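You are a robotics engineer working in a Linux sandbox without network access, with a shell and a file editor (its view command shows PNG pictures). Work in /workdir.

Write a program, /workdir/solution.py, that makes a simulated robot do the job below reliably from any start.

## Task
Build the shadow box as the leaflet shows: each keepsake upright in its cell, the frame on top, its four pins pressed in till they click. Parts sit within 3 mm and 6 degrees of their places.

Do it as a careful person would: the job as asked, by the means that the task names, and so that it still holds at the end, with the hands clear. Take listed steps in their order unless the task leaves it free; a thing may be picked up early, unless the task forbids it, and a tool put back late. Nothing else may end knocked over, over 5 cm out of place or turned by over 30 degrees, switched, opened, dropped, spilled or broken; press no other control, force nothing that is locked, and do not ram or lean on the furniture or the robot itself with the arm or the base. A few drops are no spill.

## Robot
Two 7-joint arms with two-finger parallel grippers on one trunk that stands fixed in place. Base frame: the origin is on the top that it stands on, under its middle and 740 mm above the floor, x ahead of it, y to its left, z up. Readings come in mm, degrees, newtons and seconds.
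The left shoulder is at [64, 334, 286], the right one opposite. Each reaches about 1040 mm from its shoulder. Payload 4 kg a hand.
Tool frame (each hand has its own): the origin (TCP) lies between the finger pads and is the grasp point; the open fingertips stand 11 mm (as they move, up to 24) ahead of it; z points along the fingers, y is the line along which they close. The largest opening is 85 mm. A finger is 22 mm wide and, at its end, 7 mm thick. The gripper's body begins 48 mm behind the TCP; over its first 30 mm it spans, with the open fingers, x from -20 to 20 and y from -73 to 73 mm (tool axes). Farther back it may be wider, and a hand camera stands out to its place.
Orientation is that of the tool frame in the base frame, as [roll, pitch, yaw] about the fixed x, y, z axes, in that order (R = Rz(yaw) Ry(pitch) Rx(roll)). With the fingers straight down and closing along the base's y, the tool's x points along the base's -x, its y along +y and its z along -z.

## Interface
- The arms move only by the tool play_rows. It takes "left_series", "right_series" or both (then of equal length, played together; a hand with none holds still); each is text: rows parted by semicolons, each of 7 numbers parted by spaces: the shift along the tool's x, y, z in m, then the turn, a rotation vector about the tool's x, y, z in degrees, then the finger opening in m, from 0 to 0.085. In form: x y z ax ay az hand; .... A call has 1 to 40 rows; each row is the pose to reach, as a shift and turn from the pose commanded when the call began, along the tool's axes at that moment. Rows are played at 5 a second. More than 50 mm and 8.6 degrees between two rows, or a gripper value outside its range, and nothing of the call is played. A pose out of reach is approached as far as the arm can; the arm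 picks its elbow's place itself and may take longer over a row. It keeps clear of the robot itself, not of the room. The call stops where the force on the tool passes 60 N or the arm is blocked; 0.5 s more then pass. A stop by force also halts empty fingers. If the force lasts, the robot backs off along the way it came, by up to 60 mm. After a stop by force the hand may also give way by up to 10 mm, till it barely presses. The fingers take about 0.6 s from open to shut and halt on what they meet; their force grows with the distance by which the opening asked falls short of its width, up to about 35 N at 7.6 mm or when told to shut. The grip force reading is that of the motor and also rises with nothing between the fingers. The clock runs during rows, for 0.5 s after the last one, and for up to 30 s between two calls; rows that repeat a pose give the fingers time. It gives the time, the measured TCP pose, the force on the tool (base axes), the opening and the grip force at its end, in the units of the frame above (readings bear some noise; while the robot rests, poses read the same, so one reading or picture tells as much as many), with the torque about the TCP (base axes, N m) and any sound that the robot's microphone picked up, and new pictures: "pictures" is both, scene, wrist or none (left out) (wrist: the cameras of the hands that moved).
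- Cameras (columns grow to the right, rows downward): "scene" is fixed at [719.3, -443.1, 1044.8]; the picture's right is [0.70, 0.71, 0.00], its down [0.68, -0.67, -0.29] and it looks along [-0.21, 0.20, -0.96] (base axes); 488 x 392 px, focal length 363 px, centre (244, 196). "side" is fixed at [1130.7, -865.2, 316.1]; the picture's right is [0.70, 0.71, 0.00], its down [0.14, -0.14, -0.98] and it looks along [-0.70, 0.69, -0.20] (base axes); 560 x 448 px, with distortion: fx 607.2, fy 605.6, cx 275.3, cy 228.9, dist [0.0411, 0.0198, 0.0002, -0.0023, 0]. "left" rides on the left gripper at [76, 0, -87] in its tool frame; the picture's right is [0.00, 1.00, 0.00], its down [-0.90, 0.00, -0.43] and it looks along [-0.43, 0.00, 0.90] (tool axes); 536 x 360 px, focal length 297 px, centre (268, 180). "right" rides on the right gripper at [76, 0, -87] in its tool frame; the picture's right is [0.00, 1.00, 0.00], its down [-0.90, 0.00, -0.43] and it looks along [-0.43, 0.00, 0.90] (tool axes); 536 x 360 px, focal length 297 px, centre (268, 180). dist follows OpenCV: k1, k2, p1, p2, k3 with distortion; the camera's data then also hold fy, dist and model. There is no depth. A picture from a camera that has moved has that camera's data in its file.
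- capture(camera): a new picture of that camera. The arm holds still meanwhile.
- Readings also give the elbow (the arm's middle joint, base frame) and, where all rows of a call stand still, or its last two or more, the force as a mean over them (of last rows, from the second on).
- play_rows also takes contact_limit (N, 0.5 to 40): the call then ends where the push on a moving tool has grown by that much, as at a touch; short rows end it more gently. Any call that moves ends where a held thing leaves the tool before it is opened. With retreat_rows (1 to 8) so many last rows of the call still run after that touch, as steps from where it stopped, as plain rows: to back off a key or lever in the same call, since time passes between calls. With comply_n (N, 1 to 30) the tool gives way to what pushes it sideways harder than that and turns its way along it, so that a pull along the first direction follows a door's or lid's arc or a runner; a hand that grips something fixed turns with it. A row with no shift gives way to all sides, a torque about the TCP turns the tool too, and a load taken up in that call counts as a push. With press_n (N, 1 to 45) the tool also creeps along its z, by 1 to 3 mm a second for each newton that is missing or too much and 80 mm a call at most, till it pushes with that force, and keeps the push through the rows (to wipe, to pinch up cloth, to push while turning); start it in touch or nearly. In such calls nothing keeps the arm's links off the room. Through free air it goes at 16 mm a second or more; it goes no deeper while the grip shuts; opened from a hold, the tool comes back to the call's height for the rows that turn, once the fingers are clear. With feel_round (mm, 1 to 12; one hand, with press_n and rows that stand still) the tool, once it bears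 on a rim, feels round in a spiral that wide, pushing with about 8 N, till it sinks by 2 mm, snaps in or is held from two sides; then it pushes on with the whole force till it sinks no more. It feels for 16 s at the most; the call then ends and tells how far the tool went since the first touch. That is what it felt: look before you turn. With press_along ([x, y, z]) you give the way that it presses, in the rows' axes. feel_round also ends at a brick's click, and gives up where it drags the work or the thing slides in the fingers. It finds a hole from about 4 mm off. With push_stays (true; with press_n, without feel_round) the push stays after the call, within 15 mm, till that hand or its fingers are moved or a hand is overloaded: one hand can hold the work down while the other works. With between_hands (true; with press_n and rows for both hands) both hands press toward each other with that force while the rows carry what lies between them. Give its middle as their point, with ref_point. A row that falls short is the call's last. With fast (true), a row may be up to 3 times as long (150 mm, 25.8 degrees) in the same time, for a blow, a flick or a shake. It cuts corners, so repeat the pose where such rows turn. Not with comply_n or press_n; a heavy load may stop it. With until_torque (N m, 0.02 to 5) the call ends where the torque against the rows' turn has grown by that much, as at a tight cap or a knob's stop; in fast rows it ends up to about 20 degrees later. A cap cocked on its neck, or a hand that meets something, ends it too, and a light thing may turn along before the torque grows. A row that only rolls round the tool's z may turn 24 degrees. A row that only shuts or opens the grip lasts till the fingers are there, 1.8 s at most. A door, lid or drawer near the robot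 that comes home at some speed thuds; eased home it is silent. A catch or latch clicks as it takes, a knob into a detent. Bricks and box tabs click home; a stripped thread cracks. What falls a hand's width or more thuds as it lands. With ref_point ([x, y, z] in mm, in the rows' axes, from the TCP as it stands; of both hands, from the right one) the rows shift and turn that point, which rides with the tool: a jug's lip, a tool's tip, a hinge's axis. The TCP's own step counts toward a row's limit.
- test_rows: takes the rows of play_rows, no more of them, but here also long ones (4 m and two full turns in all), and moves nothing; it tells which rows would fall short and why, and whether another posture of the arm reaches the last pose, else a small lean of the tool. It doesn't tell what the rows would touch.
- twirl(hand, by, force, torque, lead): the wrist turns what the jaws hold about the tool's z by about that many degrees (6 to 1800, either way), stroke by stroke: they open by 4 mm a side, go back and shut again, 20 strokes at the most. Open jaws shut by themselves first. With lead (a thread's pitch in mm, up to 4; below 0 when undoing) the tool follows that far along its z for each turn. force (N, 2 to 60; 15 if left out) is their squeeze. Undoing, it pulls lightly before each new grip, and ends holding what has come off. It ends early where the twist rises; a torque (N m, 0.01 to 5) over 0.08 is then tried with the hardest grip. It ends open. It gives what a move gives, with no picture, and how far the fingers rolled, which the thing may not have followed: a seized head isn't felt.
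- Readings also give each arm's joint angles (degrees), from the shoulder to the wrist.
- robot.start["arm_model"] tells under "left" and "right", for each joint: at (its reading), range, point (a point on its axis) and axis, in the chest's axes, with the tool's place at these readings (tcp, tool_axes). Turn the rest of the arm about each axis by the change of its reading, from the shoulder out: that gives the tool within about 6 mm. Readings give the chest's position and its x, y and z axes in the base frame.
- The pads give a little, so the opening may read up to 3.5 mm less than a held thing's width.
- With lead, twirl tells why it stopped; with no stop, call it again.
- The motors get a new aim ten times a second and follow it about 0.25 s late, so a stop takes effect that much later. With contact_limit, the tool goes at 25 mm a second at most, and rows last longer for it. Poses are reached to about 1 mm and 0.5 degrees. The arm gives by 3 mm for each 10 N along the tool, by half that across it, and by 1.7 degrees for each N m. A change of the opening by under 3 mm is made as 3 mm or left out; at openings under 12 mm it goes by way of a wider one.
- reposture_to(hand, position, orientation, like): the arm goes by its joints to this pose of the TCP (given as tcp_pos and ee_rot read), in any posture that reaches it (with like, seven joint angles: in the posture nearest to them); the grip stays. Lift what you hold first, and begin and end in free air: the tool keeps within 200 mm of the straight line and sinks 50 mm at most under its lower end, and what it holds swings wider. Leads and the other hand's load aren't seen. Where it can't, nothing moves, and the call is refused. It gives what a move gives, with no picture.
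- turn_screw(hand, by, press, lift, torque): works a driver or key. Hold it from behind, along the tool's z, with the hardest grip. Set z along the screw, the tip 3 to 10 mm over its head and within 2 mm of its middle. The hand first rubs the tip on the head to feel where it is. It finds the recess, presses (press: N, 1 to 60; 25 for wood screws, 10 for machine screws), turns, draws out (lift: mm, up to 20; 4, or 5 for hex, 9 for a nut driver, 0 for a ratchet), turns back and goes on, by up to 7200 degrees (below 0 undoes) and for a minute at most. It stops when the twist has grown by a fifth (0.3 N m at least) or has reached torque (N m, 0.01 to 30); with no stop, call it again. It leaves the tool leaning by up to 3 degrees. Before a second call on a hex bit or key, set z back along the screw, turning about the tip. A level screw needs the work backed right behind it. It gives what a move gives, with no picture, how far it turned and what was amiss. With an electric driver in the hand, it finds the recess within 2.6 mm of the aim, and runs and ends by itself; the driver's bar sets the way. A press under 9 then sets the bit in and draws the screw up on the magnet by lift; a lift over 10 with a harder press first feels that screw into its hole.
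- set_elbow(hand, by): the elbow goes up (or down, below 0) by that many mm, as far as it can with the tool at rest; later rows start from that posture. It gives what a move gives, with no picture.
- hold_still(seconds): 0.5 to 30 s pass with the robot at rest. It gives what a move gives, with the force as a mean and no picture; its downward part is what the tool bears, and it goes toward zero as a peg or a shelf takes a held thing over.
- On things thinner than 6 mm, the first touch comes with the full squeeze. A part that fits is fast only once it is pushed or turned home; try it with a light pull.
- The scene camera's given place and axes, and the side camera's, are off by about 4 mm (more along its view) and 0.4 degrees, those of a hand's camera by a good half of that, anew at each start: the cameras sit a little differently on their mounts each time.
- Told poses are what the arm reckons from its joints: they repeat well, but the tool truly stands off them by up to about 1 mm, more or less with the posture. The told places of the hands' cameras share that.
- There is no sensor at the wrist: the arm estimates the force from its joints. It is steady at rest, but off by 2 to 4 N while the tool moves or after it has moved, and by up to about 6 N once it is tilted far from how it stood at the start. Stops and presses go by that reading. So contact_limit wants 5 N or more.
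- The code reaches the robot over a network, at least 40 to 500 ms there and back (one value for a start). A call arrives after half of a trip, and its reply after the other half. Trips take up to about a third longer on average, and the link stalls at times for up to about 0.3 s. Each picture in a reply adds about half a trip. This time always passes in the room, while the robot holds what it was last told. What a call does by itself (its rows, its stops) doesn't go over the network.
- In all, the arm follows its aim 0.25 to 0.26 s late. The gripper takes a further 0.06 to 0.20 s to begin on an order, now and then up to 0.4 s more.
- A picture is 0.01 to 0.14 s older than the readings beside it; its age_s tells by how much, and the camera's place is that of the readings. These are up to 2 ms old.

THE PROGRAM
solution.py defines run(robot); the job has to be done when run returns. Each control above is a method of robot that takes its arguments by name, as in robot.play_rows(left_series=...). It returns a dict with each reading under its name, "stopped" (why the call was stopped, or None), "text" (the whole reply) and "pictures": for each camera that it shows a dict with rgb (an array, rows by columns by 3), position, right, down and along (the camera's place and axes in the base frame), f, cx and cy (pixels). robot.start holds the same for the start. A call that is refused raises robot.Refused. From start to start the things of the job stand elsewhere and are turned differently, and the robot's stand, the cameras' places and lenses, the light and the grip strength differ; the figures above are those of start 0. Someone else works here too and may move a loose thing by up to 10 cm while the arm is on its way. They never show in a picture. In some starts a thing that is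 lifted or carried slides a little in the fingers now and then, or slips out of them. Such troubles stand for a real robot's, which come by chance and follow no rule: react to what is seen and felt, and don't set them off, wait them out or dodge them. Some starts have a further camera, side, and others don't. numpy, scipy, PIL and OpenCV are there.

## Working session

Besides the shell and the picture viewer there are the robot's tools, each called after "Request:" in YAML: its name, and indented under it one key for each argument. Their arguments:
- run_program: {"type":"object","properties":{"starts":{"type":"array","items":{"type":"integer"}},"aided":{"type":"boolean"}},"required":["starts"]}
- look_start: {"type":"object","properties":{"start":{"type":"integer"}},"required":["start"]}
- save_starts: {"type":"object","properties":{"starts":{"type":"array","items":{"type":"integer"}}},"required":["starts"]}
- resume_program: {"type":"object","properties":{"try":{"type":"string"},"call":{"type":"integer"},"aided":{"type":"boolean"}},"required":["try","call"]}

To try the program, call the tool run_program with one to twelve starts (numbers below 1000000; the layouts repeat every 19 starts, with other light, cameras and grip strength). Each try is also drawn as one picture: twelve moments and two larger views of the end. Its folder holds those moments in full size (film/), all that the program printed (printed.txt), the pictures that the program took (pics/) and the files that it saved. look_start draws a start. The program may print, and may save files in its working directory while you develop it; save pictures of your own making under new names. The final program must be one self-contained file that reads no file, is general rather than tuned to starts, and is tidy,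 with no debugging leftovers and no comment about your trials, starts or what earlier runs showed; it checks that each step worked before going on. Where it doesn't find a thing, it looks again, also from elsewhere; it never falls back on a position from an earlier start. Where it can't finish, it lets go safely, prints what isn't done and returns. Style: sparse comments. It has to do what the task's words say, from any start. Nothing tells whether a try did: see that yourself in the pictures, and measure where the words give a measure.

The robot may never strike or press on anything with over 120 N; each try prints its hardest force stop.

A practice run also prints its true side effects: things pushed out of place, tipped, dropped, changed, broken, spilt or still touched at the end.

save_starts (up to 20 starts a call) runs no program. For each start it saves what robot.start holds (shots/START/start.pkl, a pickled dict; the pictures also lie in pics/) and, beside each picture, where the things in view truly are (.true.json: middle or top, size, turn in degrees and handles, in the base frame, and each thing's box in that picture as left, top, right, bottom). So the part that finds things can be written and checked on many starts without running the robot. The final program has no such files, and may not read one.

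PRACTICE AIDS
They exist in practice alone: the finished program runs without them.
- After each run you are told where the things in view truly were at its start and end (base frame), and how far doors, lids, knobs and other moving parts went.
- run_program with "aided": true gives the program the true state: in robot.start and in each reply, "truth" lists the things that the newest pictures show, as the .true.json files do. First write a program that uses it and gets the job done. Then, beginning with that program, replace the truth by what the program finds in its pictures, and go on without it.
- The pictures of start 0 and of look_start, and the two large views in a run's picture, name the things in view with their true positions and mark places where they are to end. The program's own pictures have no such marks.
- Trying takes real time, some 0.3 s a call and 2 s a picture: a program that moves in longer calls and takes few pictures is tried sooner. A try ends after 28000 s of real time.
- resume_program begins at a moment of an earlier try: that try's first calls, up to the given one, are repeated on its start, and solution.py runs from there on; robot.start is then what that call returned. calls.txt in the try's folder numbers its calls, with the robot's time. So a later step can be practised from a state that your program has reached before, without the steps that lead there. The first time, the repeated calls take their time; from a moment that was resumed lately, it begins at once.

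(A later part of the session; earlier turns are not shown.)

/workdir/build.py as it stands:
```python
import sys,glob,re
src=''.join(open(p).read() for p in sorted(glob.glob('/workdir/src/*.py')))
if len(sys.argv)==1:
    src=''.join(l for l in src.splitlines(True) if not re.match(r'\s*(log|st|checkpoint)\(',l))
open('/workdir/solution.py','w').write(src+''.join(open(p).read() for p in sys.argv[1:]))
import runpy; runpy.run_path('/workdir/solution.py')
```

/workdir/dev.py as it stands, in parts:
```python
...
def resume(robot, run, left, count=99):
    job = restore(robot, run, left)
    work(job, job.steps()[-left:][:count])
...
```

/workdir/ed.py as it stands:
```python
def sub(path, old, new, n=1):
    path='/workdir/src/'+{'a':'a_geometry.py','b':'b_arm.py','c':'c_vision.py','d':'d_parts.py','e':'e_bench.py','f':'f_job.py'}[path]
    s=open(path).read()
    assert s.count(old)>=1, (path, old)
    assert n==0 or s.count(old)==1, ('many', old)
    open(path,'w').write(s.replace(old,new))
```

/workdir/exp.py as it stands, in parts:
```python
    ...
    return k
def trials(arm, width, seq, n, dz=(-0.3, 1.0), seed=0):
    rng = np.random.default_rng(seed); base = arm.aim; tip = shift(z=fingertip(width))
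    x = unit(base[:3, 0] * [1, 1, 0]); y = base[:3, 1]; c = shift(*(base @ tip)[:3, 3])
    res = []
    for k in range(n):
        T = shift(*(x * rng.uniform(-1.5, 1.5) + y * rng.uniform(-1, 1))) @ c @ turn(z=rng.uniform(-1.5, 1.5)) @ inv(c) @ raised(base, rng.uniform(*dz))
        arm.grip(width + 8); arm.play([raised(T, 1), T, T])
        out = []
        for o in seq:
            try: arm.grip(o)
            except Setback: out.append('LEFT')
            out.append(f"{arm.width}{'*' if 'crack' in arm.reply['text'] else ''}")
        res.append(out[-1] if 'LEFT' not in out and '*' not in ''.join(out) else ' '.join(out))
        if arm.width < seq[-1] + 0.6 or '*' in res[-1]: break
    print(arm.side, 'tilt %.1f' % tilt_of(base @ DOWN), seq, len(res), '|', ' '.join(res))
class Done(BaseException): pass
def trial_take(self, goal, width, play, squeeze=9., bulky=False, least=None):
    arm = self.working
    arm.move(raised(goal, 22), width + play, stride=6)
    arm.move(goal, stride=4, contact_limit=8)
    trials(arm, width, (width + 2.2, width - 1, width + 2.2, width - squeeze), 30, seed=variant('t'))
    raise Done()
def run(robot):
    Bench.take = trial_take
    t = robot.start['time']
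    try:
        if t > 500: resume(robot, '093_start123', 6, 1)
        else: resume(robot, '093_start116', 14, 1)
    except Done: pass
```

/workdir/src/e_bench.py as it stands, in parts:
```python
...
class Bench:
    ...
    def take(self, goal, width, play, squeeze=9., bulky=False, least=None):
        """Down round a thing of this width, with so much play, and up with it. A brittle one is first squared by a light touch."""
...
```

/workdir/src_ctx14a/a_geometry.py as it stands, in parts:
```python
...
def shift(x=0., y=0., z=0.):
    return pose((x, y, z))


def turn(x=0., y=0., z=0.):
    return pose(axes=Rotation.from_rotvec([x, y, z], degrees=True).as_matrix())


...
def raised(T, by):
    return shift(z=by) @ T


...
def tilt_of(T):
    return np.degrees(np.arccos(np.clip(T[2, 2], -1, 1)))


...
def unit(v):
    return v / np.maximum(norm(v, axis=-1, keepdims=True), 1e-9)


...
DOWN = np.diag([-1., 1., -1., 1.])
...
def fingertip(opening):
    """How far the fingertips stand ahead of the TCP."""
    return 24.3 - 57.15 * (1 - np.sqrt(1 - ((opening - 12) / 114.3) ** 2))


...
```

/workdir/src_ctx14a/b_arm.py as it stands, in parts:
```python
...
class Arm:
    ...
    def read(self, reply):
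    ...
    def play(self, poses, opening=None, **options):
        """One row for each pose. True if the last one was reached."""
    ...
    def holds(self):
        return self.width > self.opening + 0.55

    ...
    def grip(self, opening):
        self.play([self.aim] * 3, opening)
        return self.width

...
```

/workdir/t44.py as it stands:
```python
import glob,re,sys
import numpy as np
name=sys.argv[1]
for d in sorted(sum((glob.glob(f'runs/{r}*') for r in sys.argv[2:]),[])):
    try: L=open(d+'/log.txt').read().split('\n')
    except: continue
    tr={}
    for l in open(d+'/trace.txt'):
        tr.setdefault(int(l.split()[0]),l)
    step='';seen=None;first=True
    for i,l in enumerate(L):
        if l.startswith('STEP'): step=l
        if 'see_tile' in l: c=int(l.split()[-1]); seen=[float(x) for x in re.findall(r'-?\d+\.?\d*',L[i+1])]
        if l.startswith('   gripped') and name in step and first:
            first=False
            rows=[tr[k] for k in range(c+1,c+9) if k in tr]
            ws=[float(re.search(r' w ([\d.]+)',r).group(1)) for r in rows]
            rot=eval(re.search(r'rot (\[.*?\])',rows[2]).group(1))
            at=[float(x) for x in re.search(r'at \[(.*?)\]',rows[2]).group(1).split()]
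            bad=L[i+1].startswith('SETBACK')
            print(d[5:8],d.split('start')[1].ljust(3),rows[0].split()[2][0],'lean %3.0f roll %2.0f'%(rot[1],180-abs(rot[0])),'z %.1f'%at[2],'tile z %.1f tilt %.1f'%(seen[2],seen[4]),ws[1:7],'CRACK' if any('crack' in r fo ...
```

Request:
resume_program:
  try: "093_start116"
  call: 147

```text
start 116: the program ran to its end; ended at 330 s after 20 calls; force stops 0; side effects: sb lighthouse is still touched; picture: runs/123_start116/film.png
truly, at the start (base frame, mm): keepsake case middle [515.0, -172.0, 18.0], turned -82.0 degrees; lighthouse tile middle [248.0, -205.0, 19.0], turned -3.0 degrees; star tile middle [333.0, -128.0, 17.0], turned 0.0 degrees; boat tile middle [163.0, -282.0, 18.0], turned 3.0 degrees; compass tile middle [116.0, -83.0, 15.0], turned 39.0 degrees; heart tile middle [329.0, -305.0, 18.0], turned -169.0 degrees; bottle tile middle [181.0, 17.0, 10.0], turned -6.0 degrees; house tile middle [247.0, -320.0, 18.0], turned 38.0 degrees; photo tile middle [333.0, -205.0, 17.0], turned -3.0 degrees; spool tile middle [163.0, -205.0, 20.0], turned 0.0 degrees; long divider middle [758.0, -328.0, 17.0], turned 2.0 degrees; short divider middle [755.0, -262.0, 17.0], turned 2.0 degrees; long divider middle [756.0, -295.0, 17.0], turned 2.0 degrees; short divider middle [754.0, -229.0, 17.0], turned 2.0 degrees; glazed frame middle [749.0, -118.0, 20.0], turned 2.0 degrees; corner pin middle [112.0, -220.0, 6.0], turned -160.0 degrees
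truly, at the end (base frame, mm): 
left tilt 9.5 (21.2, 18, 21.2, 17.4) 1 | 21.1 LEFT 17.9 20.8 17.9
```

```bash
cd /workdir && python3 - <<'EOF'
s=open('exp.py').read()
a=s.index('def trials'); b=s.index('class Done')
s=s[:a]+'''def trials(arm, width, d, n, dz=(-0.3, 1.0), seed=0):
    rng = np.random.default_rng(seed); base = arm.aim; tip = shift(z=fingertip(width))
    x = unit(base[:3, 0] * [1, 1, 0]); y = base[:3, 1]; c = shift(*(base @ tip)[:3, 3])
    res = []; w = width; low = 0
    for k in range(n):
        T = shift(*(x * rng.uniform(-1.5, 1.5) + y * rng.uniform(-1, 1))) @ c @ turn(z=rng.uniform(-1.5, 1.5)) @ inv(c) @ raised(base, rng.uniform(*dz))
        arm.play([arm.aim] * 2 + [raised(T, 1), T, T], width + 8)
        out = ''
        for o in (w + 2.2, w - d):
            try: arm.grip(o)
            except Setback: out += 'L'
        f = arm.reply[arm.side + '_grip_force']
        res.append(f"{out}{arm.width}/{f}{'*' if 'crack' in arm.reply['text'] else ''}")
        if '*' in res[-1]: break
        low = low + 1 if arm.width < w - d + 0.55 else 0
        if low == 2: w -= 1; low = 0; res.append(f'[w={w}]')
        if w < width - 5: break
    print(arm.side, 'tilt %.1f' % tilt_of(base @ DOWN), d, len(res), '|', ' '.join(res))
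'''+s[b:]
s=s.replace("(width + 2.2, width - 1, width + 2.2, width - squeeze), 30","1.2, 40")
open('exp.py','w').write(s)
EOF
python3 build.py dev.py exp.py
```

```text
(no output)
```

Request:
resume_program:
  try: "093_start123"
  call: 335

```text
start 123: the program ran to its end; ended at 736 s after 70 calls; force stops 0; side effects: sb spool broken; sb spool is still touched; picture: runs/124_start123/film.png
truly, at the start (base frame, mm): keepsake case middle [495.0, -182.0, 18.0], turned 0.0 degrees; lighthouse tile middle [248.0, -205.0, 19.0], turned -3.0 degrees; star tile middle [333.0, -128.0, 17.0], turned 0.0 degrees; boat tile middle [163.0, -282.0, 18.0], turned 3.0 degrees; compass tile middle [109.0, -102.0, 14.0], turned 163.0 degrees; heart tile middle [333.0, -282.0, 18.0], turned 2.0 degrees; bottle tile middle [248.0, -128.0, 18.0], turned -2.0 degrees; house tile middle [238.0, -310.0, 18.0], turned -111.0 degrees; photo tile middle [333.0, -205.0, 17.0], turned -3.0 degrees; spool tile middle [137.0, -215.0, 20.0], turned 173.0 degrees; long divider middle [755.0, -319.0, 17.0], turned 2.0 degrees; short divider middle [753.0, -254.0, 17.0], turned 2.0 degrees; long divider middle [754.0, -286.0, 17.0], turned 2.0 degrees; short divider middle [752.0, -221.0, 17.0], turned 2.0 degrees; glazed frame middle [748.0, -110.0, 20.0], turned 2.0 degrees; corner pin middle [186.0, -108.0, 15.0], turned 176.0 degrees
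truly, at the end (base frame, mm): keepsake case middle [499.0, -177.0, 18.0], turned 0.0 degrees; lighthouse tile middle [440.0, -126.0, 17.0], turned 0.0 degrees; star tile middle [499.0, -126.0, 15.0], turned 0.0 degrees; boat tile middle [556.0, -126.0, 16.0], turned 0.0 degrees; compass tile middle [440.0, -176.0, 15.0], turned 0.0 degrees; heart tile middle [499.0, -176.0, 16.0], turned 0.0 degrees; bottle tile middle [559.0, -176.0, 16.0], turned 0.0 degrees; house tile middle [441.0, -227.0, 16.0], turned 0.0 degrees; photo tile middle [499.0, -228.0, 15.0], turned 2.0 degrees; spool tile middle [137.0, -216.0, 20.0], turned 173.0 degrees; long divider middle [499.0, -202.0, 19.0], turned 0.0 degrees; short divider middle [528.0, -177.0, 19.0], turned 90.0 degrees; long divider middle [499.0, -151.0, 19.0], turned 0.0 degrees; short divider middle [469.0, -177.0, 19.0], turned 90.0 degrees; glazed frame middle [748.0, -110.0, 20.0], turned 2.0 degrees; corner pin middle [185.0, -112.0, 15.0], turned -96.0 degrees
left tilt 2.3 1.2 17 | 23.6/1.1 23.9/1.6 23.6/3.2 23.6/3.2 23.9/2.0 23.6/3.0 23.6/1.4 23.6/3.3 23.6/1.4 23.6/3.1 23.9/1.7 23.6/2.5 23.6/1.6 23.6/2.7 23.6/1.6 23.6/2.7 L23.2/0.1*
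```

Request:
resume_program:
  try: "093_start116"
  call: 147

```text
start 116: the program ran to its end; ended at 568 s after 149 calls; force stops 0; side effects: sb lighthouse broken; sb lighthouse is still touched; picture: runs/125_start116/film.png
truly, at the start (base frame, mm): keepsake case middle [515.0, -172.0, 18.0], turned -82.0 degrees; lighthouse tile middle [248.0, -205.0, 19.0], turned -3.0 degrees; star tile middle [333.0, -128.0, 17.0], turned 0.0 degrees; boat tile middle [163.0, -282.0, 18.0], turned 3.0 degrees; compass tile middle [116.0, -83.0, 15.0], turned 39.0 degrees; heart tile middle [329.0, -305.0, 18.0], turned -169.0 degrees; bottle tile middle [181.0, 17.0, 10.0], turned -6.0 degrees; house tile middle [247.0, -320.0, 18.0], turned 38.0 degrees; photo tile middle [333.0, -205.0, 17.0], turned -3.0 degrees; spool tile middle [163.0, -205.0, 20.0], turned 0.0 degrees; long divider middle [758.0, -328.0, 17.0], turned 2.0 degrees; short divider middle [755.0, -262.0, 17.0], turned 2.0 degrees; long divider middle [756.0, -295.0, 17.0], turned 2.0 degrees; short divider middle [754.0, -229.0, 17.0], turned 2.0 degrees; glazed frame middle [749.0, -118.0, 20.0], turned 2.0 degrees; corner pin middle [112.0, -220.0, 6.0], turned -160.0 degrees
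truly, at the end (base frame, mm): 
left tilt 9.4 1.2 41 | L17.9/3.0 17.9/1.5 [w=18] 17.9/1.9 17.9/2.3 17.9/3.1 17.6/3.0 17.9/1.5 17.6/6.4 17.9/2.0 17.9/1.1 17.9/1.5 17.6/4.4 17.9/1.4 17.9/2.1 17.6/9.6 17.6/6.8 17.6/1.8 17.6/2.3 17.6/8.5 17.6/7.6 17.6/6.9 17.6/1.9 17.9/2.1 17.6/9.6 17.9/3.0 17.6/9.5 17.6/9.3 17.6/9.1 17.9/0.9 17.6/2.5 17.6/6.1 17.9/1.5 17.9/1.8 17.6/6.7 17.6/6.8 17.6/7.1 17.6/3.0 17.6/6.6 17.6/1.8 17.6/7.3
```

```bash
cd /workdir && grep -n "crack\|left the tool" runs/125_start116/trace.txt runs/124_start123/trace.txt runs/123_start116/trace.txt | sed -E 's/ rot .* F / F /' | cut -c1-400; cat runs/125_start116/printed.txt | head -5; ls runs/125_start116; sed -n 1,14p runs/125_start116/trace.txt | sed -E 's/ q \[[^]]*\]//' | cut -c1-250; tail -5 runs/125_start116/calls.txt | cut -c1-300
```

```text
runs/125_start116/trace.txt:13:164 326.4 left at [ 245.7 -211.3   36.9] F [-1.7  0.9  0.4] w 17.9 ['stopped in row 3 (left hand): the held thing left the tool; the commanded pose is now the measured one']
runs/125_start116/trace.txt:19:170 337.7 left at [ 246.  -210.3   36.8] F [-2.  -1.1  3.3] w 17.9 ['stopped in row 3 (left hand): the held thing left the tool; the commanded pose is now the measured one']
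runs/125_start116/trace.txt:23:174 344.3 left at [ 247.8 -210.8   36.9] F [-2.   1.7  3. ] w 17.9 ['stopped in row 3 (left hand): the held thing left the tool; the commanded pose is now the measured one']
runs/125_start116/trace.txt:27:178 351.9 left at [ 247.6 -210.3   36.8] F [-1.3  0.6  1.7] w 17.9 ['stopped in row 3 (left hand): the held thing left the tool; the commanded pose is now the measured one']
runs/125_start116/trace.txt:31:182 359.6 left at [ 247.9 -212.1   36.9] F [-1.   0.8  1. ] w 17.6 ['stopped in row 3 (left hand): the held thing left the tool; the commanded pose is now the measured one']
runs/125_start116/trace.txt:35:186 366.1 left at [ 247.7 -209.3   36.7] F [-1.1  0.5  4.2] w 17.9 ['stopped in row 3 (left hand): the held thing left the tool; the commanded pose is now the measured one']
runs/125_start116/trace.txt:42:193 378.5 left at [ 248.5 -210.3   36.9] F [-1.   1.5  3.4] w 17.9 ['stopped in row 3 (left hand): the held thing left the tool; the commanded pose is now the measured one']
runs/125_start116/trace.txt:49:200 389.9 left at [ 247.1 -208.9   36.9] F [-2.8  0.2  1.9] w 17.9 ['stopped in row 3 (left hand): the held thing left the tool; the commanded pose is now the measured one']
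runs/125_start116/trace.txt:59:210 407.4 left at [ 247.5 -209.5   36.8] F [-2.5 -0.2  1.3] w 17.6 ['stopped in row 3 (left hand): the held thing left the tool; the commanded pose is now the measured one']
runs/125_start116/trace.txt:69:220 425.3 left at [ 246.  -208.7   36.7] F [-0.7 -0.9  0.7] w 17.6 ['stopped in row 3 (left hand): the held thing left the tool; the commanded pose is now the measured one']
runs/125_start116/trace.txt:85:236 453.4 left at [ 248.7 -209.6   36.8] F [-0.6  1.2  3.4] w 17.6 ['stopped in row 3 (left hand): the held thing left the tool; the commanded pose is now the measured one']
runs/125_start116/trace.txt:89:240 460.9 left at [ 245.8 -209.9   36.6] F [-0.3  1.2  3. ] w 17.9 ['stopped in row 3 (left hand): the held thing left the tool; the commanded pose is now the measured one']
runs/125_start116/trace.txt:111:262 502.9 left at [ 248.7 -210.4   37. ] F [-0.5 -0.8  1.2] w 17.6 ['stopped in row 3 (left hand): the held thing left the tool; the commanded pose is now the measured one']
runs/125_start116/trace.txt:118:269 515.2 left at [ 247.5 -209.3   36.8] F [-2.1 -0.9  2.2] w 17.9 ['stopped in row 3 (left hand): the held thing left the tool; the commanded pose is now the measured one']
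runs/125_start116/trace.txt:122:273 522.4 left at [ 247.7 -211.1   36.9] F [-1.1 -0.4  0.6] w 17.6 ['stopped in row 3 (left hand): the held thing left the tool; the commanded pose is now the measured one']
runs/125_start116/trace.txt:135:286 546.1 left at [ 247.2 -209.7   37.1] F [-1.2 -0.4  0.6] w 17.6 ['heard: crack', 'stopped in row 3 (left hand): the held thing left the tool; the commanded pose is now the measured one']
runs/124_start123/trace.txt:64:405 736.4 left at [ 137.2 -218.6   35.4] F [ 0.2  2.  -1.9] w 23.2 ['heard: crack', 'stopped in row 3 (left hand): the held thing left the tool; the commanded pose is now the measured one']
runs/123_start116/trace.txt:14:165 327.2 left at [ 248.4 -210.4   36.7] F [-1.6  0.8  1.8] w 17.9 ['stopped in row 3 (left hand): the held thing left the tool; the commanded pose is now the measured one']
left tilt 9.4 1.2 41 | L17.9/3.0 17.9/1.5 [w=18] 17.9/1.9 17.9/2.3 17.9/3.1 17.6/3.0 17.9/1.5 17.6/6.4 17.9/2.0 17.9/1.1 17.9/1.5 17.6/4.4 17.9/1.4 17.9/2.1 17.6/9.6 17.6/6.8 17.6/1.8 17.6/2.3 17.6/8.5 17.6/7.6 17.6/6.9 17.6/1.9 17.9/2.1 17.6/9.6 17.9/3.0 17.6/9.5 17.6/9.3 17.6/9.1 17.9/0.9 17.6/2.5 17.6/6.1 17.9/1.5 17.9/1.8 17.6/6.7 17.6/6.8 17.6/7.1 17.6/3.0 17.6/6.6 17.6/1.8 17.6/7.3
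calls.txt
film
film.png
log.txt
pics
printed.txt
solution.py
trace.txt
views.pkl
148 294.3 right at [ 472.  -170.4  161.7] rot [179.9, -15.1, 0.2] F [-1.2 -1.  -0.3] w 84.8 []
150 298.2 right at [ 329.9 -180.5  329.3] rot [180.0, -20.2, 0.2] F [-1.  -0.4 -0.2] w 84.8 []
151 299.6 right at [ 330.  -180.5  329.2] rot [179.9, -20.1, 0.2] F [-1.  -0.4 -0.2] w 84.8 []
153 302.9 right at [ 330.  -180.5  329.3] rot [179.9, -20.1, 0.2] F [-1.  -0.4 -0.2] w 84.8 []
154 307.9 right at [ 229.8 -680.2  349.4] rot [-179.9, -0.1, -69.8] F [0.6 0.3 0.8] w 84.8 []
155 310.2 left at [329.1 -80.8 330.3] rot [180.0, -0.2, -60.1] F [-1.   0.8  1. ] w 85.1 []
157 313.8 left at [ 280.  -156.3  187.3] rot [174.7, 3.2, 28.2] F [-0.9  1.   0.8] w 70.4 []
158 316.4 left at [ 246.5 -208.8   70.1] rot [180.0, 10.2, 87.1] F [-1.6 -0.3  1.3] w 70.4 []
160 318.2 left at [ 247.  -209.7   56.9] rot [180.0, 9.5, 87.0] F [-1.3  0.   1. ] w 31.4 []
161 320.3 left at [ 247.8 -210.1   35.8] rot [179.9, 9.6, 87.0] F [-1.  -0.5  2.1] w 31.4 []
162 322.5 left at [ 246.1 -211.6   36.4] rot [180.0, 9.4, 88.0] F [-2.4  1.7  1.9] w 27.2 []
163 324.1 left at [ 246.4 -212.    36.6] rot [180.0, 9.4, 88.0] F [-2.2  1.4  1.3] w 21.1 []
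164 326.4 left at [ 245.7 -211.3   36.9] rot [180.0, 9.5, 87.9] F [-1.7  0.9  0.4] w 17.9 ['stopped in row 3 (left hand): the held thing left the tool; the commanded pose is now the measured one']
165 328.5 left at [ 247.4 -211.5   36.3] rot [-180.0, 9.4, 86.9] F [-1.6  1.   1.5] w 27.5 []
292 560.8 s play_rows
293 562.2 s play_rows
294 564.2 s play_rows
295 565.8 s play_rows
296 567.4 s play_rows
```

```bash
cd /workdir && ls runs/125_start116/film runs/125_start116/pics; python3 -c "
import cv2
im=cv2.imread('runs/125_start116/film.png'); print(im.shape)"
```

```text
runs/125_start116/film:
00_290s.png
01_308s.png
02_326s.png
03_363s.png
04_383s.png
05_405s.png
06_426s.png
07_450s.png
08_474s.png
09_527s.png
10_561s.png
11_568s.png

runs/125_start116/pics:
183_right.json
183_right.png
186_right.json
186_right.png
194_left.json
194_left.png
(1000, 1280, 3)
```

View /workdir/runs/125_start116/film.png

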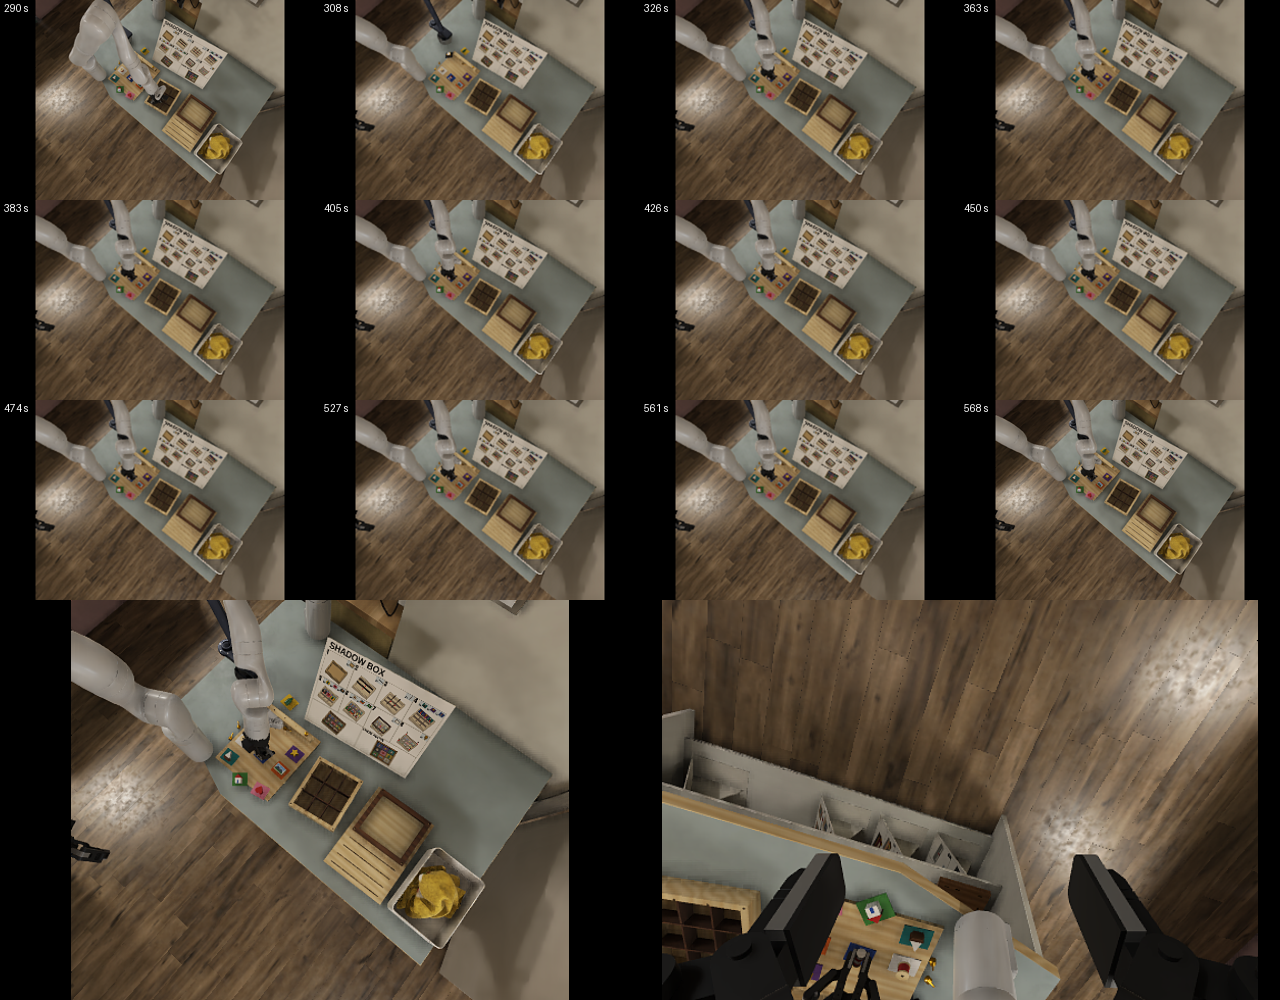

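```bash
cd /workdir && python3 - <<'EOF'
s=open('exp.py').read()
a=s.index('def trials'); b=s.index('class Done')
s=s[:a]+'''MARK = []
_r2 = Arm.read
def _marked(self, reply):
    _r2(self, reply)
    if 'left the tool' in reply['text']: MARK.append('L')
    if 'crack' in reply['text']: MARK.append('*')
Arm.read = _marked
def trials(arm, width, seq, n, dz=(-0.3, 1.0), seed=0):
    rng = np.random.default_rng(seed); base = arm.aim; tip = shift(z=fingertip(width))
    x = unit(base[:3, 0] * [1, 1, 0]); y = base[:3, 1]; c = shift(*(base @ tip)[:3, 3])
    res = []
    for k in range(n):
        T = shift(*(x * rng.uniform(-1.5, 1.5) + y * rng.uniform(-1, 1))) @ c @ turn(z=rng.uniform(-1.5, 1.5)) @ inv(c) @ raised(base, rng.uniform(*dz))
        arm.play([arm.aim] * 2 + [raised(T, 1), T, T], width + 8)
        out = []
        for j, o in enumerate(seq):
            MARK.clear()
            try: arm.grip(width + o)
            except Setback: pass
            if o < 1.5: out.append(''.join(MARK) + f"{arm.width}")
        res.append(','.join(out) + f"/{arm.reply[arm.side + '_grip_force']:.0f}")
        if '*' in res[-1] or arm.width < width + seq[-1] + 0.55: break
    print(arm.side, 'tilt %.1f' % tilt_of(base @ DOWN), seq, len(res), '|', ' '.join(res))
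'''+s[b:]
s=s.replace("1.2, 40","(3, -0.3, -3.4), 30")
open('exp.py','w').write(s)
EOF
python3 build.py dev.py exp.py
```

```text
(no output)
```

Request:
resume_program:
  try: "093_start123"
  call: 335

```text
start 123: the program ran to its end; ended at 831 s after 139 calls; force stops 0; side effects: sb spool is still touched; picture: runs/126_start123/film.png
truly, at the start (base frame, mm): keepsake case middle [495.0, -182.0, 18.0], turned 0.0 degrees; lighthouse tile middle [248.0, -205.0, 19.0], turned -3.0 degrees; star tile middle [333.0, -128.0, 17.0], turned 0.0 degrees; boat tile middle [163.0, -282.0, 18.0], turned 3.0 degrees; compass tile middle [109.0, -102.0, 14.0], turned 163.0 degrees; heart tile middle [333.0, -282.0, 18.0], turned 2.0 degrees; bottle tile middle [248.0, -128.0, 18.0], turned -2.0 degrees; house tile middle [238.0, -310.0, 18.0], turned -111.0 degrees; photo tile middle [333.0, -205.0, 17.0], turned -3.0 degrees; spool tile middle [137.0, -215.0, 20.0], turned 173.0 degrees; long divider middle [755.0, -319.0, 17.0], turned 2.0 degrees; short divider middle [753.0, -254.0, 17.0], turned 2.0 degrees; long divider middle [754.0, -286.0, 17.0], turned 2.0 degrees; short divider middle [752.0, -221.0, 17.0], turned 2.0 degrees; glazed frame middle [748.0, -110.0, 20.0], turned 2.0 degrees; corner pin middle [186.0, -108.0, 15.0], turned 176.0 degrees
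truly, at the end (base frame, mm): keepsake case middle [499.0, -177.0, 18.0], turned 0.0 degrees; lighthouse tile middle [440.0, -126.0, 17.0], turned 0.0 degrees; star tile middle [499.0, -126.0, 15.0], turned 0.0 degrees; boat tile middle [556.0, -126.0, 16.0], turned 0.0 degrees; compass tile middle [440.0, -176.0, 15.0], turned 0.0 degrees; heart tile middle [499.0, -176.0, 16.0], turned 0.0 degrees; bottle tile middle [559.0, -176.0, 16.0], turned 0.0 degrees; house tile middle [441.0, -227.0, 16.0], turned 0.0 degrees; photo tile middle [499.0, -228.0, 15.0], turned 2.0 degrees; spool tile middle [136.0, -216.0, 20.0], turned 173.0 degrees; long divider middle [499.0, -202.0, 19.0], turned 0.0 degrees; short divider middle [528.0, -177.0, 19.0], turned 90.0 degrees; long divider middle [499.0, -151.0, 19.0], turned 0.0 degrees; short divider middle [469.0, -177.0, 19.0], turned 90.0 degrees; glazed frame middle [748.0, -110.0, 20.0], turned 2.0 degrees; corner pin middle [185.0, -112.0, 15.0], turned -96.0 degrees
left tilt 2.6 (3, -0.3, -3.4) 30 | 23.9,23.2/10 23.9,23.6/12 23.6,23.2/11 23.6,23.2/13 24.5,23.2/12 24.5,23.6/14 23.6,23.2/12 23.9,23.2/10 23.6,23.2/13 23.9,23.2/10 23.6,23.2/13 24.5,23.2/13 23.9,23.6/13 23.6,23.2/13 24.5,23.2/10 23.6,23.2/12 24.5,23.2/14 23.9,23.2/10 23.6,23.2/13 23.9,23.2/10 23.6,23.2/13 24.5,23.2/10 23.6,23.2/13 24.5,23.2/13 23.9,23.2/11 23.6,23.2/13 24.5,23.2/10 23.9,23.2/13 23.6,23.2/13 23.9,23.2/12
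```

Request:
resume_program:
  try: "093_start116"
  call: 147

```text
start 116: the program ran to its end; ended at 544 s after 134 calls; force stops 0; side effects: sb lighthouse is still touched; picture: runs/127_start116/film.png
truly, at the start (base frame, mm): keepsake case middle [515.0, -172.0, 18.0], turned -82.0 degrees; lighthouse tile middle [248.0, -205.0, 19.0], turned -3.0 degrees; star tile middle [333.0, -128.0, 17.0], turned 0.0 degrees; boat tile middle [163.0, -282.0, 18.0], turned 3.0 degrees; compass tile middle [116.0, -83.0, 15.0], turned 39.0 degrees; heart tile middle [329.0, -305.0, 18.0], turned -169.0 degrees; bottle tile middle [181.0, 17.0, 10.0], turned -6.0 degrees; house tile middle [247.0, -320.0, 18.0], turned 38.0 degrees; photo tile middle [333.0, -205.0, 17.0], turned -3.0 degrees; spool tile middle [163.0, -205.0, 20.0], turned 0.0 degrees; long divider middle [758.0, -328.0, 17.0], turned 2.0 degrees; short divider middle [755.0, -262.0, 17.0], turned 2.0 degrees; long divider middle [756.0, -295.0, 17.0], turned 2.0 degrees; short divider middle [754.0, -229.0, 17.0], turned 2.0 degrees; glazed frame middle [749.0, -118.0, 20.0], turned 2.0 degrees; corner pin middle [112.0, -220.0, 6.0], turned -160.0 degrees
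truly, at the end (base frame, mm): 
left tilt 10.3 (3, -0.3, -3.4) 30 | 18.2,18.2/8 17.9,17.9/9 17.9,17.9/9 18.2,18.2/9 18.2,18.2/9 18.2,18.2/9 18.2,18.2/9 18.9,18.2/10 18.2,18.2/9 18.9,18.2/11 18.9,18.2/10 18.9,18.9/10 18.2,18.2/9 18.9,18.2/9 18.9,18.2/12 18.9,18.2/12 18.2,18.2/11 18.9,18.2/10 18.2,17.9/11 18.2,18.2/9 18.2,18.2/9 18.2,18.2/10 18.2,17.9/12 18.2,18.2/12 18.2,18.2/12 18.2,18.2/12 18.2,18.2/9 18.9,18.2/12 18.2,17.9/8 18.2,18.2/9
```

```bash
cd /workdir && python3 t44.py star 085 090 093 | cut -c1-100; grep "cp 13 " runs/093_start123/log.txt runs/093_start118/log.txt
```

```text
085 84  r lean   0 roll  0 z 40.8 tile z 10.1 tilt 0.3 [40.5, 30.5, 28.4, 31.3, 28.4, 28.4]  
085 85  r lean  -0 roll  0 z 41.0 tile z 10.0 tilt 0.4 [40.3, 30.2, 28.4, 31.3, 28.4, 28.4]  
085 86  r lean  -0 roll  0 z 40.9 tile z 10.1 tilt 0.5 [40.8, 30.7, 28.3, 31.2, 28.3, 28.3]  
085 87  r lean   1 roll  1 z 39.5 tile z 9.5 tilt 1.1 [40.7, 30.8, 28.3, 31.3, 28.3, 28.3]  
085 88  r lean  -0 roll  0 z 33.4 tile z 2.8 tilt 0.2 [40.8, 30.8, 28.4, 31.3, 28.4, 28.4]  
085 89  r lean   0 roll  0 z 40.5 tile z 9.9 tilt 0.7 [41.2, 31.1, 28.3, 31.1, 28.3, 28.3]  
085 90  r lean   0 roll  1 z 40.4 tile z 9.5 tilt 0.5 [40.3, 30.3, 28.5, 31.1, 28.5, 28.5]  
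085 91  r lean  -0 roll  0 z 32.7 tile z 2.5 tilt 0.4 [40.8, 30.7, 28.5, 31.2, 28.5, 28.5]  
085 92  r lean  -1 roll  0 z 39.7 tile z 9.8 tilt 0.7 [40.8, 30.8, 28.4, 31.3, 28.4, 28.4]  
085 94  r lean   0 roll  0 z 33.1 tile z 2.3 tilt 0.3 [40.5, 30.4, 28.4, 31.2, 28.4, 28.4]  
085 95  r lean  -0 roll  1 z 40.9 tile z 10.2 tilt 0.6 [40.3, 31.1, 28.3, 31.1, 28.3, 28.3]  
090 103 r lean  -0 roll  0 z 41.3 tile z 10.3 tilt 0.3 [40.3, 30.4, 28.5, 31.2, 28.5, 28.5]  
090 104 r lean   0 roll  0 z 40.1 tile z 9.3 tilt 0.4 [40.4, 30.4, 28.4, 31.2, 28.4, 28.4]  
090 106 r lean   0 roll  1 z 40.0 tile z 9.5 tilt 1.0 [40.9, 30.8, 28.3, 31.1, 28.3, 28.3]  
090 107 r lean  -1 roll  0 z 33.3 tile z 2.7 tilt 1.2 [40.4, 30.4, 28.4, 31.2, 28.4, 28.4]  
090 108 r lean  -1 roll  0 z 40.1 tile z 9.6 tilt 0.6 [40.8, 30.8, 28.4, 31.2, 28.4, 28.4]  
090 109 r lean   0 roll  1 z 41.3 tile z 10.0 tilt 0.7 [40.3, 30.4, 28.5, 31.2, 28.5, 28.5]  
090 110 r lean  -0 roll  0 z 32.2 tile z 1.6 tilt 0.3 [40.5, 30.3, 28.5, 31.2, 28.5, 28.5]  
090 111 r lean   0 roll  0 z 41.2 tile z -2.8 tilt 14.9 [40.3, 30.4, 27.3, 30.4, 26.4, 31.3]  BAD
090 112 r lean  -0 roll  0 z 40.8 tile z 10.2 tilt 0.5 [40.0, 31.2, 28.3, 31.2, 28.3, 28.3]  
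090 113 r lean   0 roll  0 z 34.1 tile z 2.5 tilt 0.1 [40.3, 30.4, 28.5, 31.2, 28.5, 28.5]  
090 114 r lean  -0 roll  0 z 40.7 tile z 10.2 tilt 0.3 [40.4, 30.4, 28.4, 30.8, 28.4, 28.4]  
090 115 r lean   0 roll  0 z 41.5 tile z 10.4 tilt 0.1 [40.8, 30.7, 28.3, 31.2, 28.3, 28.3]  
093 117 r lean   0 roll  0 z 41.3 tile z 10.1 tilt 0.4 [40.8, 30.8, 28.4, 31.3, 28.4, 28.4]  
093 118 r lean  10 roll  0 z 31.8 tile z 1.6 tilt 0.4 [40.8, 30.8, 28.4, 31.2, 28.4, 28.4]  BAD
093 119 r lean  -0 roll  0 z 40.9 tile z 8.8 tilt 1.4 [40.4, 30.4, 28.4, 31.2, 28.4, 28.4]  
093 120 r lean   0 roll  0 z 40.3 tile z 9.5 tilt 0.6 [40.3, 30.4, 28.4, 31.1, 28.4, 28.4]  
093 121 r lean  -0 roll  0 z 40.6 tile z 10.0 tilt 0.6 [40.4, 30.4, 28.4, 31.2, 28.4, 28.4]  
093 122 r lean   0 roll  0 z 40.5 tile z 10.4 tilt 0.2 [40.3, 30.4, 28.4, 31.1, 28.4, 28.4]  
093 123 r lean   0 roll  0 z 39.8 tile z 9.1 tilt 0.3 [40.9, 30.7, 28.5, 31.3, 28.5, 28.5]  
093 124 r lean   0 roll  1 z 40.6 tile z 9.9 tilt 0.6 [40.5, 30.4, 28.4, 31.2, 28.4, 28.4]  
093 125 r lean  -0 roll  0 z 41.0 tile z 10.4 tilt 0.3 [40.8, 30.8, 28.4, 31.2, 28.4, 28.4]  
093 126 r lean  -0 roll  0 z 33.3 tile z 2.6 tilt 0.8 [40.8, 30.7, 28.3, 31.2, 28.3, 28.3]  
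093 127 r lean  -0 roll  1 z 40.4 tile z 9.7 tilt 0.4 [40.4, 30.4, 28.4, 31.2, 28.4, 28.4]  
runs/093_start123/log.txt:    cp 13 call 169
runs/093_start118/log.txt:    cp 13 call 183
```

```bash
cd /workdir && cat > e44.py <<'EOF'
from ed import sub
sub('d','''    Squeeze is how far under that width the jaws are sent. It is small for brittle keepsakes,
    which are taken from straight above where that can be done.
''','')
sub('d','rank + (lean / (7 if squeeze < 3 else 20)) ** 2))','rank + (lean / 20) ** 2))')
sub('d','''faces, squeeze=9.):
        self.name, self.colour, self.squeeze = name, colour, squeeze''','''faces, brittle=False):
        self.name, self.colour, self.brittle = name, colour, brittle''')
sub('d','squeeze=1.6)','brittle=True)')
sub('d','squeeze=2.2)','brittle=True)')
sub('d','squeeze=2.)','brittle=True)')
sub('d','(0, 0, 3, 28.5, 7), (90, 0, 1.4, 27.1, 7)','(0, 0, 3, 28.8, 7), (90, 0, 1.4, 27.4, 7)')
sub('b','''    def route(self''','''    def grip_gently(self, width):
        """The fingers come to rest on a brittle thing before they squeeze, as their impact could crack it."""
        return [self.grip(width + more) for more in (2.9, -0.2, -3.4)][-1]

    def route(self''')
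sub('e','''squeeze=9., bulky=False, least=None):
        """Down round a thing of this width, with so much play, and up with it. A brittle one is first squared by a light touch."""''',
'''squeeze=9., bulky=False, brittle=False, least=None):
        """Down round a thing of this width, with so much play, and up with it."""''')
sub('e','''        for opening in (width + 2.2, width - 1, width + 2.2) if squeeze < 3 else ():
            arm.grip(opening)
        found = arm.grip(width - squeeze)
''','''        found = arm.grip_gently(width) if brittle else arm.grip(width - squeeze)
        if brittle and not arm.holds():
            found = arm.grip_gently(found)
''')
sub('f','''== 0), 5)
                self.take(T @ grasp.pose, grasp.width, play, tile.squeeze)''','''== 0), 6)
                self.take(T @ grasp.pose, grasp.width, play, brittle=tile.brittle)''')
EOF
python3 e44.py; grep -n "\.squeeze\|squeeze" src/*.py; grep -n "STEP the star" -A12 runs/093_start118/log.txt | cut -c1-220 | head -24
python3 - <<'EOF'
s=open('/workdir/exp.py').read()
s=s.replace("(3, -0.3, -3.4), 30","(2.9, -0.2, -3.4), 30").replace("squeeze=9., bulky=False, least=None","**kw")
s=s.replace("""        if t > 500: resume(robot, '093_start123', 6, 1)
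        else: resume(robot, '093_start116', 14, 1)""","""        if t > 500: resume(robot, '093_start123', 6, 1)
        elif t > 310: resume(robot, '093_start123', 13, 1)
        else: resume(robot, '085_start87', 14, 1)""")
open('/workdir/exp.py','w').write(s)
EOF
grep "STEP the star" runs/093_start123/log.txt; grep "STEP the light" runs/085_start87/log.txt | head -1; python3 build.py dev.py exp.py
```

```text
src/b_arm.py:145:        """The fingers come to rest on a brittle thing before they squeeze, as their impact could crack it."""
src/e_bench.py:252:    def take(self, goal, width, play, squeeze=9., bulky=False, brittle=False, least=None):
src/e_bench.py:260:        found = arm.grip_gently(width) if brittle else arm.grip(width - squeeze)
src/f_job.py:123:        held = inv(self.take(raised(goals[0], higher), 26, 8, squeeze=6, bulky=True)) @ raised(T, higher)
src/f_job.py:601:        gripped = self.take(resting @ grasp.pose, grasp.width, 5, squeeze=grasp.width - 4, least=9)
125:STEP the star 380.10
126-  located [ 502.3  -99.3    6.9 -178.2    1.7] 0.79
127-  plan right 1.32 0.00 28.50
128-    #35 see_tile r call 190
129-  seen [ 503.3  -98.8    1.7 -178.4    0.4] 0.90
130-  test_rows right hand would fall short: row 9, 10, 11, 12 (row 9: joint 6, 7 at its end (1 is at the shoulder); short by 2.0 mm and 21.0 degrees; another posture of the arm reaches the last pose)
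131-  test_rows right hand would fall short: row 7, 8, 9 (row 7: joint 7 at its end (1 is at the shoulder); short by 1.0 mm and 12.0 degrees; another posture of the arm reaches the last pose)
132-  test_rows right hand would fall short: row 9, 10, 11, 12 (row 9: joint 6, 7 at its end (1 is at the shoulder); short by 2.0 mm and 21.0 degrees; another posture of the arm reaches the last pose)
133-  test_rows right hand would fall short: row 10, 11, 12, 13 (row 10: joint 6, 7 at its end (1 is at the shoulder); short by 2.0 mm and 22.0 degrees; another posture of the arm reaches the last pose)
134-  plan right 1.40 0.25 28.50
135-    #36 see_tile r call 198
136-  seen [ 502.8  -97.8    1.6 -178.4    0.4] 0.83
137-   gripped at [ 503.  -104.7   31.8] err [-0.2 -0.3  0.2 -0.  -0.  -0. ] F [-1.  -0.1 -0.7] w 28.40  
--
140:STEP the star 426.90
141-  located None 0
142-    #37 look_at_case/look_at r call 210
143-  case moved [-0.15 -0.89  0.08  0.07] 1.00 193.00 [0.05 0.05 0.03]
144-  located [ 502.  -128.9    8.3 -169.     2.1] 0.71
145-  plan right 1.02 0.00 28.50
146-    #38 see_tile r call 214
147-  seen [ 502.3 -125.2    1.8 -168.8    0.6] 0.91
148-  test_rows right hand would fall short: row 9, 10, 11, 12 (row 9: joint 6, 7 at its end (1 is at the shoulder); short by 2.0 mm and 21.0 degrees; another posture of the arm reaches the last pose)
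149-  test_rows right hand would fall short: row 9, 10, 11, 12 (row 9: joint 6, 7 at its end (1 is at the shoulder); short by 2.0 mm and 22.0 degrees; another posture of the arm reaches the last pose)
STEP the star 300.30
STEP the lighthouse 270.70
```

```bash
cd /workdir && sed -n 137,140p runs/093_start118/log.txt | cut -c1-250; awk '$1>=198 && $1<=209' runs/093_start118/trace.txt | sed -E 's/ q \[[^]]*\]//' | cut -c1-260; sed -i 's/elif t > 310/elif t > 290/' exp.py;  python3 build.py dev.py exp.py
```

```text
   gripped at [ 503.  -104.7   31.8] err [-0.2 -0.3  0.2 -0.  -0.  -0. ] F [-1.  -0.1 -0.7] w 28.40  
SETBACK the star it slipped out of the fingers 
   recover at [ 500.7 -134.9   92.4] err [ 0. -0.  0.  0.  0.  0.] F [-0.8  1.7 -0.3] w 26.40 stopped in row 9 (right hand): the held thing left the tool; the comma 
STEP the star 426.90
199 410.9 right at [ 503.  -105.    53.7] rot [-179.6, 10.1, -88.3] F [ 0.1 -0.7 -1.4] w 40.8 []
200 413.0 right at [ 503.  -104.6   32. ] rot [-179.6, 10.1, -88.3] F [-1.1 -0.1 -0.7] w 40.8 []
201 414.6 right at [ 502.9 -104.7   31.8] rot [-179.6, 10.1, -88.3] F [-1.  -0.1 -0.6] w 30.8 []
202 416.0 right at [ 502.9 -104.7   31.8] rot [-179.6, 10.1, -88.3] F [-0.9  0.  -0.6] w 28.4 []
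203 417.4 right at [ 503.  -104.7   31.8] rot [-179.6, 10.1, -88.3] F [-0.8 -0.1 -0.8] w 31.2 []
204 419.0 right at [ 503.  -104.7   31.8] rot [-179.6, 10.1, -88.3] F [-1.  -0.1 -0.7] w 28.4 []
205 420.9 right at [ 502.8 -104.7   48.1] rot [-179.5, 10.1, -88.3] F [ 0.4  0.4 -1.9] w 28.4 []
206 423.4 right at [ 500.7 -134.9   92.4] rot [-179.4, 3.7, -45.3] F [-0.8  1.7 -0.3] w 26.4 ['stopped in row 9 (right hand): the held thing left the tool; the commanded pose is now the measured one']
207 425.0 right at [ 500.8 -135.    92.4] rot [-179.4, 3.6, -45.4] F [-0.6  1.6 -0.2] w 31.2 []
208 426.9 right at [ 501.1 -135.3  117.4] rot [-179.3, 3.6, -45.4] F [-1.6  1.2  0. ] w 31.2 []
209 428.7 right at [ 470.6 -257.7  162.2] rot [-179.9, -15.0, -60.2] F [ 0.3  1.3 -0.3] w 85.2 []
```

Request:
resume_program:
  try: "093_start123"
  call: 335

```text
start 123: the program ran to its end; ended at 816 s after 133 calls; force stops 0; side effects: sb spool is still touched; picture: runs/128_start123/film.png
truly, at the start (base frame, mm): keepsake case middle [495.0, -182.0, 18.0], turned 0.0 degrees; lighthouse tile middle [248.0, -205.0, 19.0], turned -3.0 degrees; star tile middle [333.0, -128.0, 17.0], turned 0.0 degrees; boat tile middle [163.0, -282.0, 18.0], turned 3.0 degrees; compass tile middle [109.0, -102.0, 14.0], turned 163.0 degrees; heart tile middle [333.0, -282.0, 18.0], turned 2.0 degrees; bottle tile middle [248.0, -128.0, 18.0], turned -2.0 degrees; house tile middle [238.0, -310.0, 18.0], turned -111.0 degrees; photo tile middle [333.0, -205.0, 17.0], turned -3.0 degrees; spool tile middle [137.0, -215.0, 20.0], turned 173.0 degrees; long divider middle [755.0, -319.0, 17.0], turned 2.0 degrees; short divider middle [753.0, -254.0, 17.0], turned 2.0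 degrees; long divider middle [754.0, -286.0, 17.0], turned 2.0 degrees; short divider middle [752.0, -221.0, 17.0], turned 2.0 degrees; glazed frame middle [748.0, -110.0, 20.0], turned 2.0 degrees; corner pin middle [186.0, -108.0, 15.0], turned 176.0 degrees
truly, at the end (base frame, mm): keepsake case middle [499.0, -177.0, 18.0], turned 0.0 degrees; lighthouse tile middle [440.0, -126.0, 17.0], turned 0.0 degrees; star tile middle [499.0, -126.0, 15.0], turned 0.0 degrees; boat tile middle [556.0, -126.0, 16.0], turned 0.0 degrees; compass tile middle [440.0, -176.0, 15.0], turned 0.0 degrees; heart tile middle [499.0, -176.0, 16.0], turned 0.0 degrees; bottle tile middle [559.0, -176.0, 16.0], turned 0.0 degrees; house tile middle [441.0, -227.0, 16.0], turned 0.0 degrees; photo tile middle [499.0, -228.0, 15.0], turned 2.0 degrees; spool tile middle [138.0, -218.0, 20.0], turned 172.0 degrees; long divider middle [499.0, -202.0, 19.0], turned 0.0 degrees; short divider middle [528.0, -177.0, 19.0], turned 90.0 degrees; long divider middle [499.0, -151.0, 19.0], turned 0.0 degrees; short divider middle [469.0, -177.0, 19.0], turned 90.0 degrees; glazed frame middle [748.0, -110.0, 20.0], turned 2.0 degrees; corner pin middle [185.0, -112.0, 15.0], turned -96.0 degrees
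right tilt 27.7 (2.9, -0.2, -3.4) 30 | 24.5,23.6/16 23.6,23.2/14 23.6,23.2/14 23.9,23.6/13 23.9,23.6/14 23.9,23.6/14 23.6,23.2/13 24.5,23.6/14 23.6,23.2/13 23.6,23.2/13 24.5,23.2/12 23.6,23.2/13 23.6,23.2/13 23.6,23.2/14 24.5,23.2/15 24.5,23.2/14 23.6,23.2/13 23.6,23.2/13 24.5,23.2/10 23.6,23.2/14 23.6,23.2/15 23.9,23.2/10 23.6,23.2/13 24.5,23.2/14 23.9,23.2/15 23.6,23.2/13 24.5,23.2/14 24.5,23.2/12 23.6,23.2/14 23.6,23.2/13
```

Request:
resume_program:
  try: "093_start123"
  call: 169

```text
start 123: the program ran to its end; ended at 495 s after 131 calls; force stops 0; side effects: sb star is still touched; picture: runs/129_start123/film.png
truly, at the start (base frame, mm): keepsake case middle [495.0, -182.0, 18.0], turned 0.0 degrees; lighthouse tile middle [248.0, -205.0, 19.0], turned -3.0 degrees; star tile middle [333.0, -128.0, 17.0], turned 0.0 degrees; boat tile middle [163.0, -282.0, 18.0], turned 3.0 degrees; compass tile middle [109.0, -102.0, 14.0], turned 163.0 degrees; heart tile middle [333.0, -282.0, 18.0], turned 2.0 degrees; bottle tile middle [248.0, -128.0, 18.0], turned -2.0 degrees; house tile middle [238.0, -310.0, 18.0], turned -111.0 degrees; photo tile middle [333.0, -205.0, 17.0], turned -3.0 degrees; spool tile middle [137.0, -215.0, 20.0], turned 173.0 degrees; long divider middle [755.0, -319.0, 17.0], turned 2.0 degrees; short divider middle [753.0, -254.0, 17.0], turned 2.0 degrees; long divider middle [754.0, -286.0, 17.0], turned 2.0 degrees; short divider middle [752.0, -221.0, 17.0], turned 2.0 degrees; glazed frame middle [748.0, -110.0, 20.0], turned 2.0 degrees; corner pin middle [186.0, -108.0, 15.0], turned 176.0 degrees
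truly, at the end (base frame, mm): keepsake case middle [497.0, -180.0, 18.0], turned 0.0 degrees; lighthouse tile middle [438.0, -130.0, 17.0], turned 0.0 degrees; star tile middle [334.0, -130.0, 17.0], turned -1.0 degrees; boat tile middle [163.0, -282.0, 18.0], turned 3.0 degrees; compass tile middle [108.0, -102.0, 14.0], turned 164.0 degrees; heart tile middle [333.0, -282.0, 18.0], turned 2.0 degrees; bottle tile middle [248.0, -128.0, 18.0], turned -2.0 degrees; house tile middle [238.0, -310.0, 18.0], turned -111.0 degrees; photo tile middle [333.0, -205.0, 17.0], turned -3.0 degrees; spool tile middle [137.0, -215.0, 20.0], turned 173.0 degrees; long divider middle [498.0, -206.0, 19.0], turned 0.0 degrees; short divider middle [527.0, -180.0, 19.0], turned 90.0 degrees; long divider middle [498.0, -155.0, 19.0], turned 0.0 degrees; short divider middle [468.0, -180.0, 19.0], turned 90.0 degrees; glazed frame middle [748.0, -110.0, 20.0], turned 2.0 degrees; corner pin middle [185.0, -112.0, 15.0], turned -96.0 degrees
right tilt 0.4 (2.9, -0.2, -3.4) 30 | 28.5,27.9/13 28.5,27.9/13 29.1,27.9/12 28.5,27.9/13 28.5,27.9/13 28.5,27.9/13 29.1,27.9/10 28.5,27.9/13 28.5,27.9/13 28.5,27.9/13 29.1,27.9/12 28.5,27.9/13 28.5,27.9/13 28.5,27.9/13 29.1,27.9/10 28.5,27.9/12 28.5,27.9/13 28.5,27.9/14 29.1,27.9/10 28.5,27.9/12 28.5,27.9/13 28.5,27.9/13 29.1,27.9/12 28.5,27.9/13 28.5,27.9/13 29.1,27.9/14 29.1,27.9/12 28.5,27.9/13 28.5,27.9/14 29.1,27.9/10
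```

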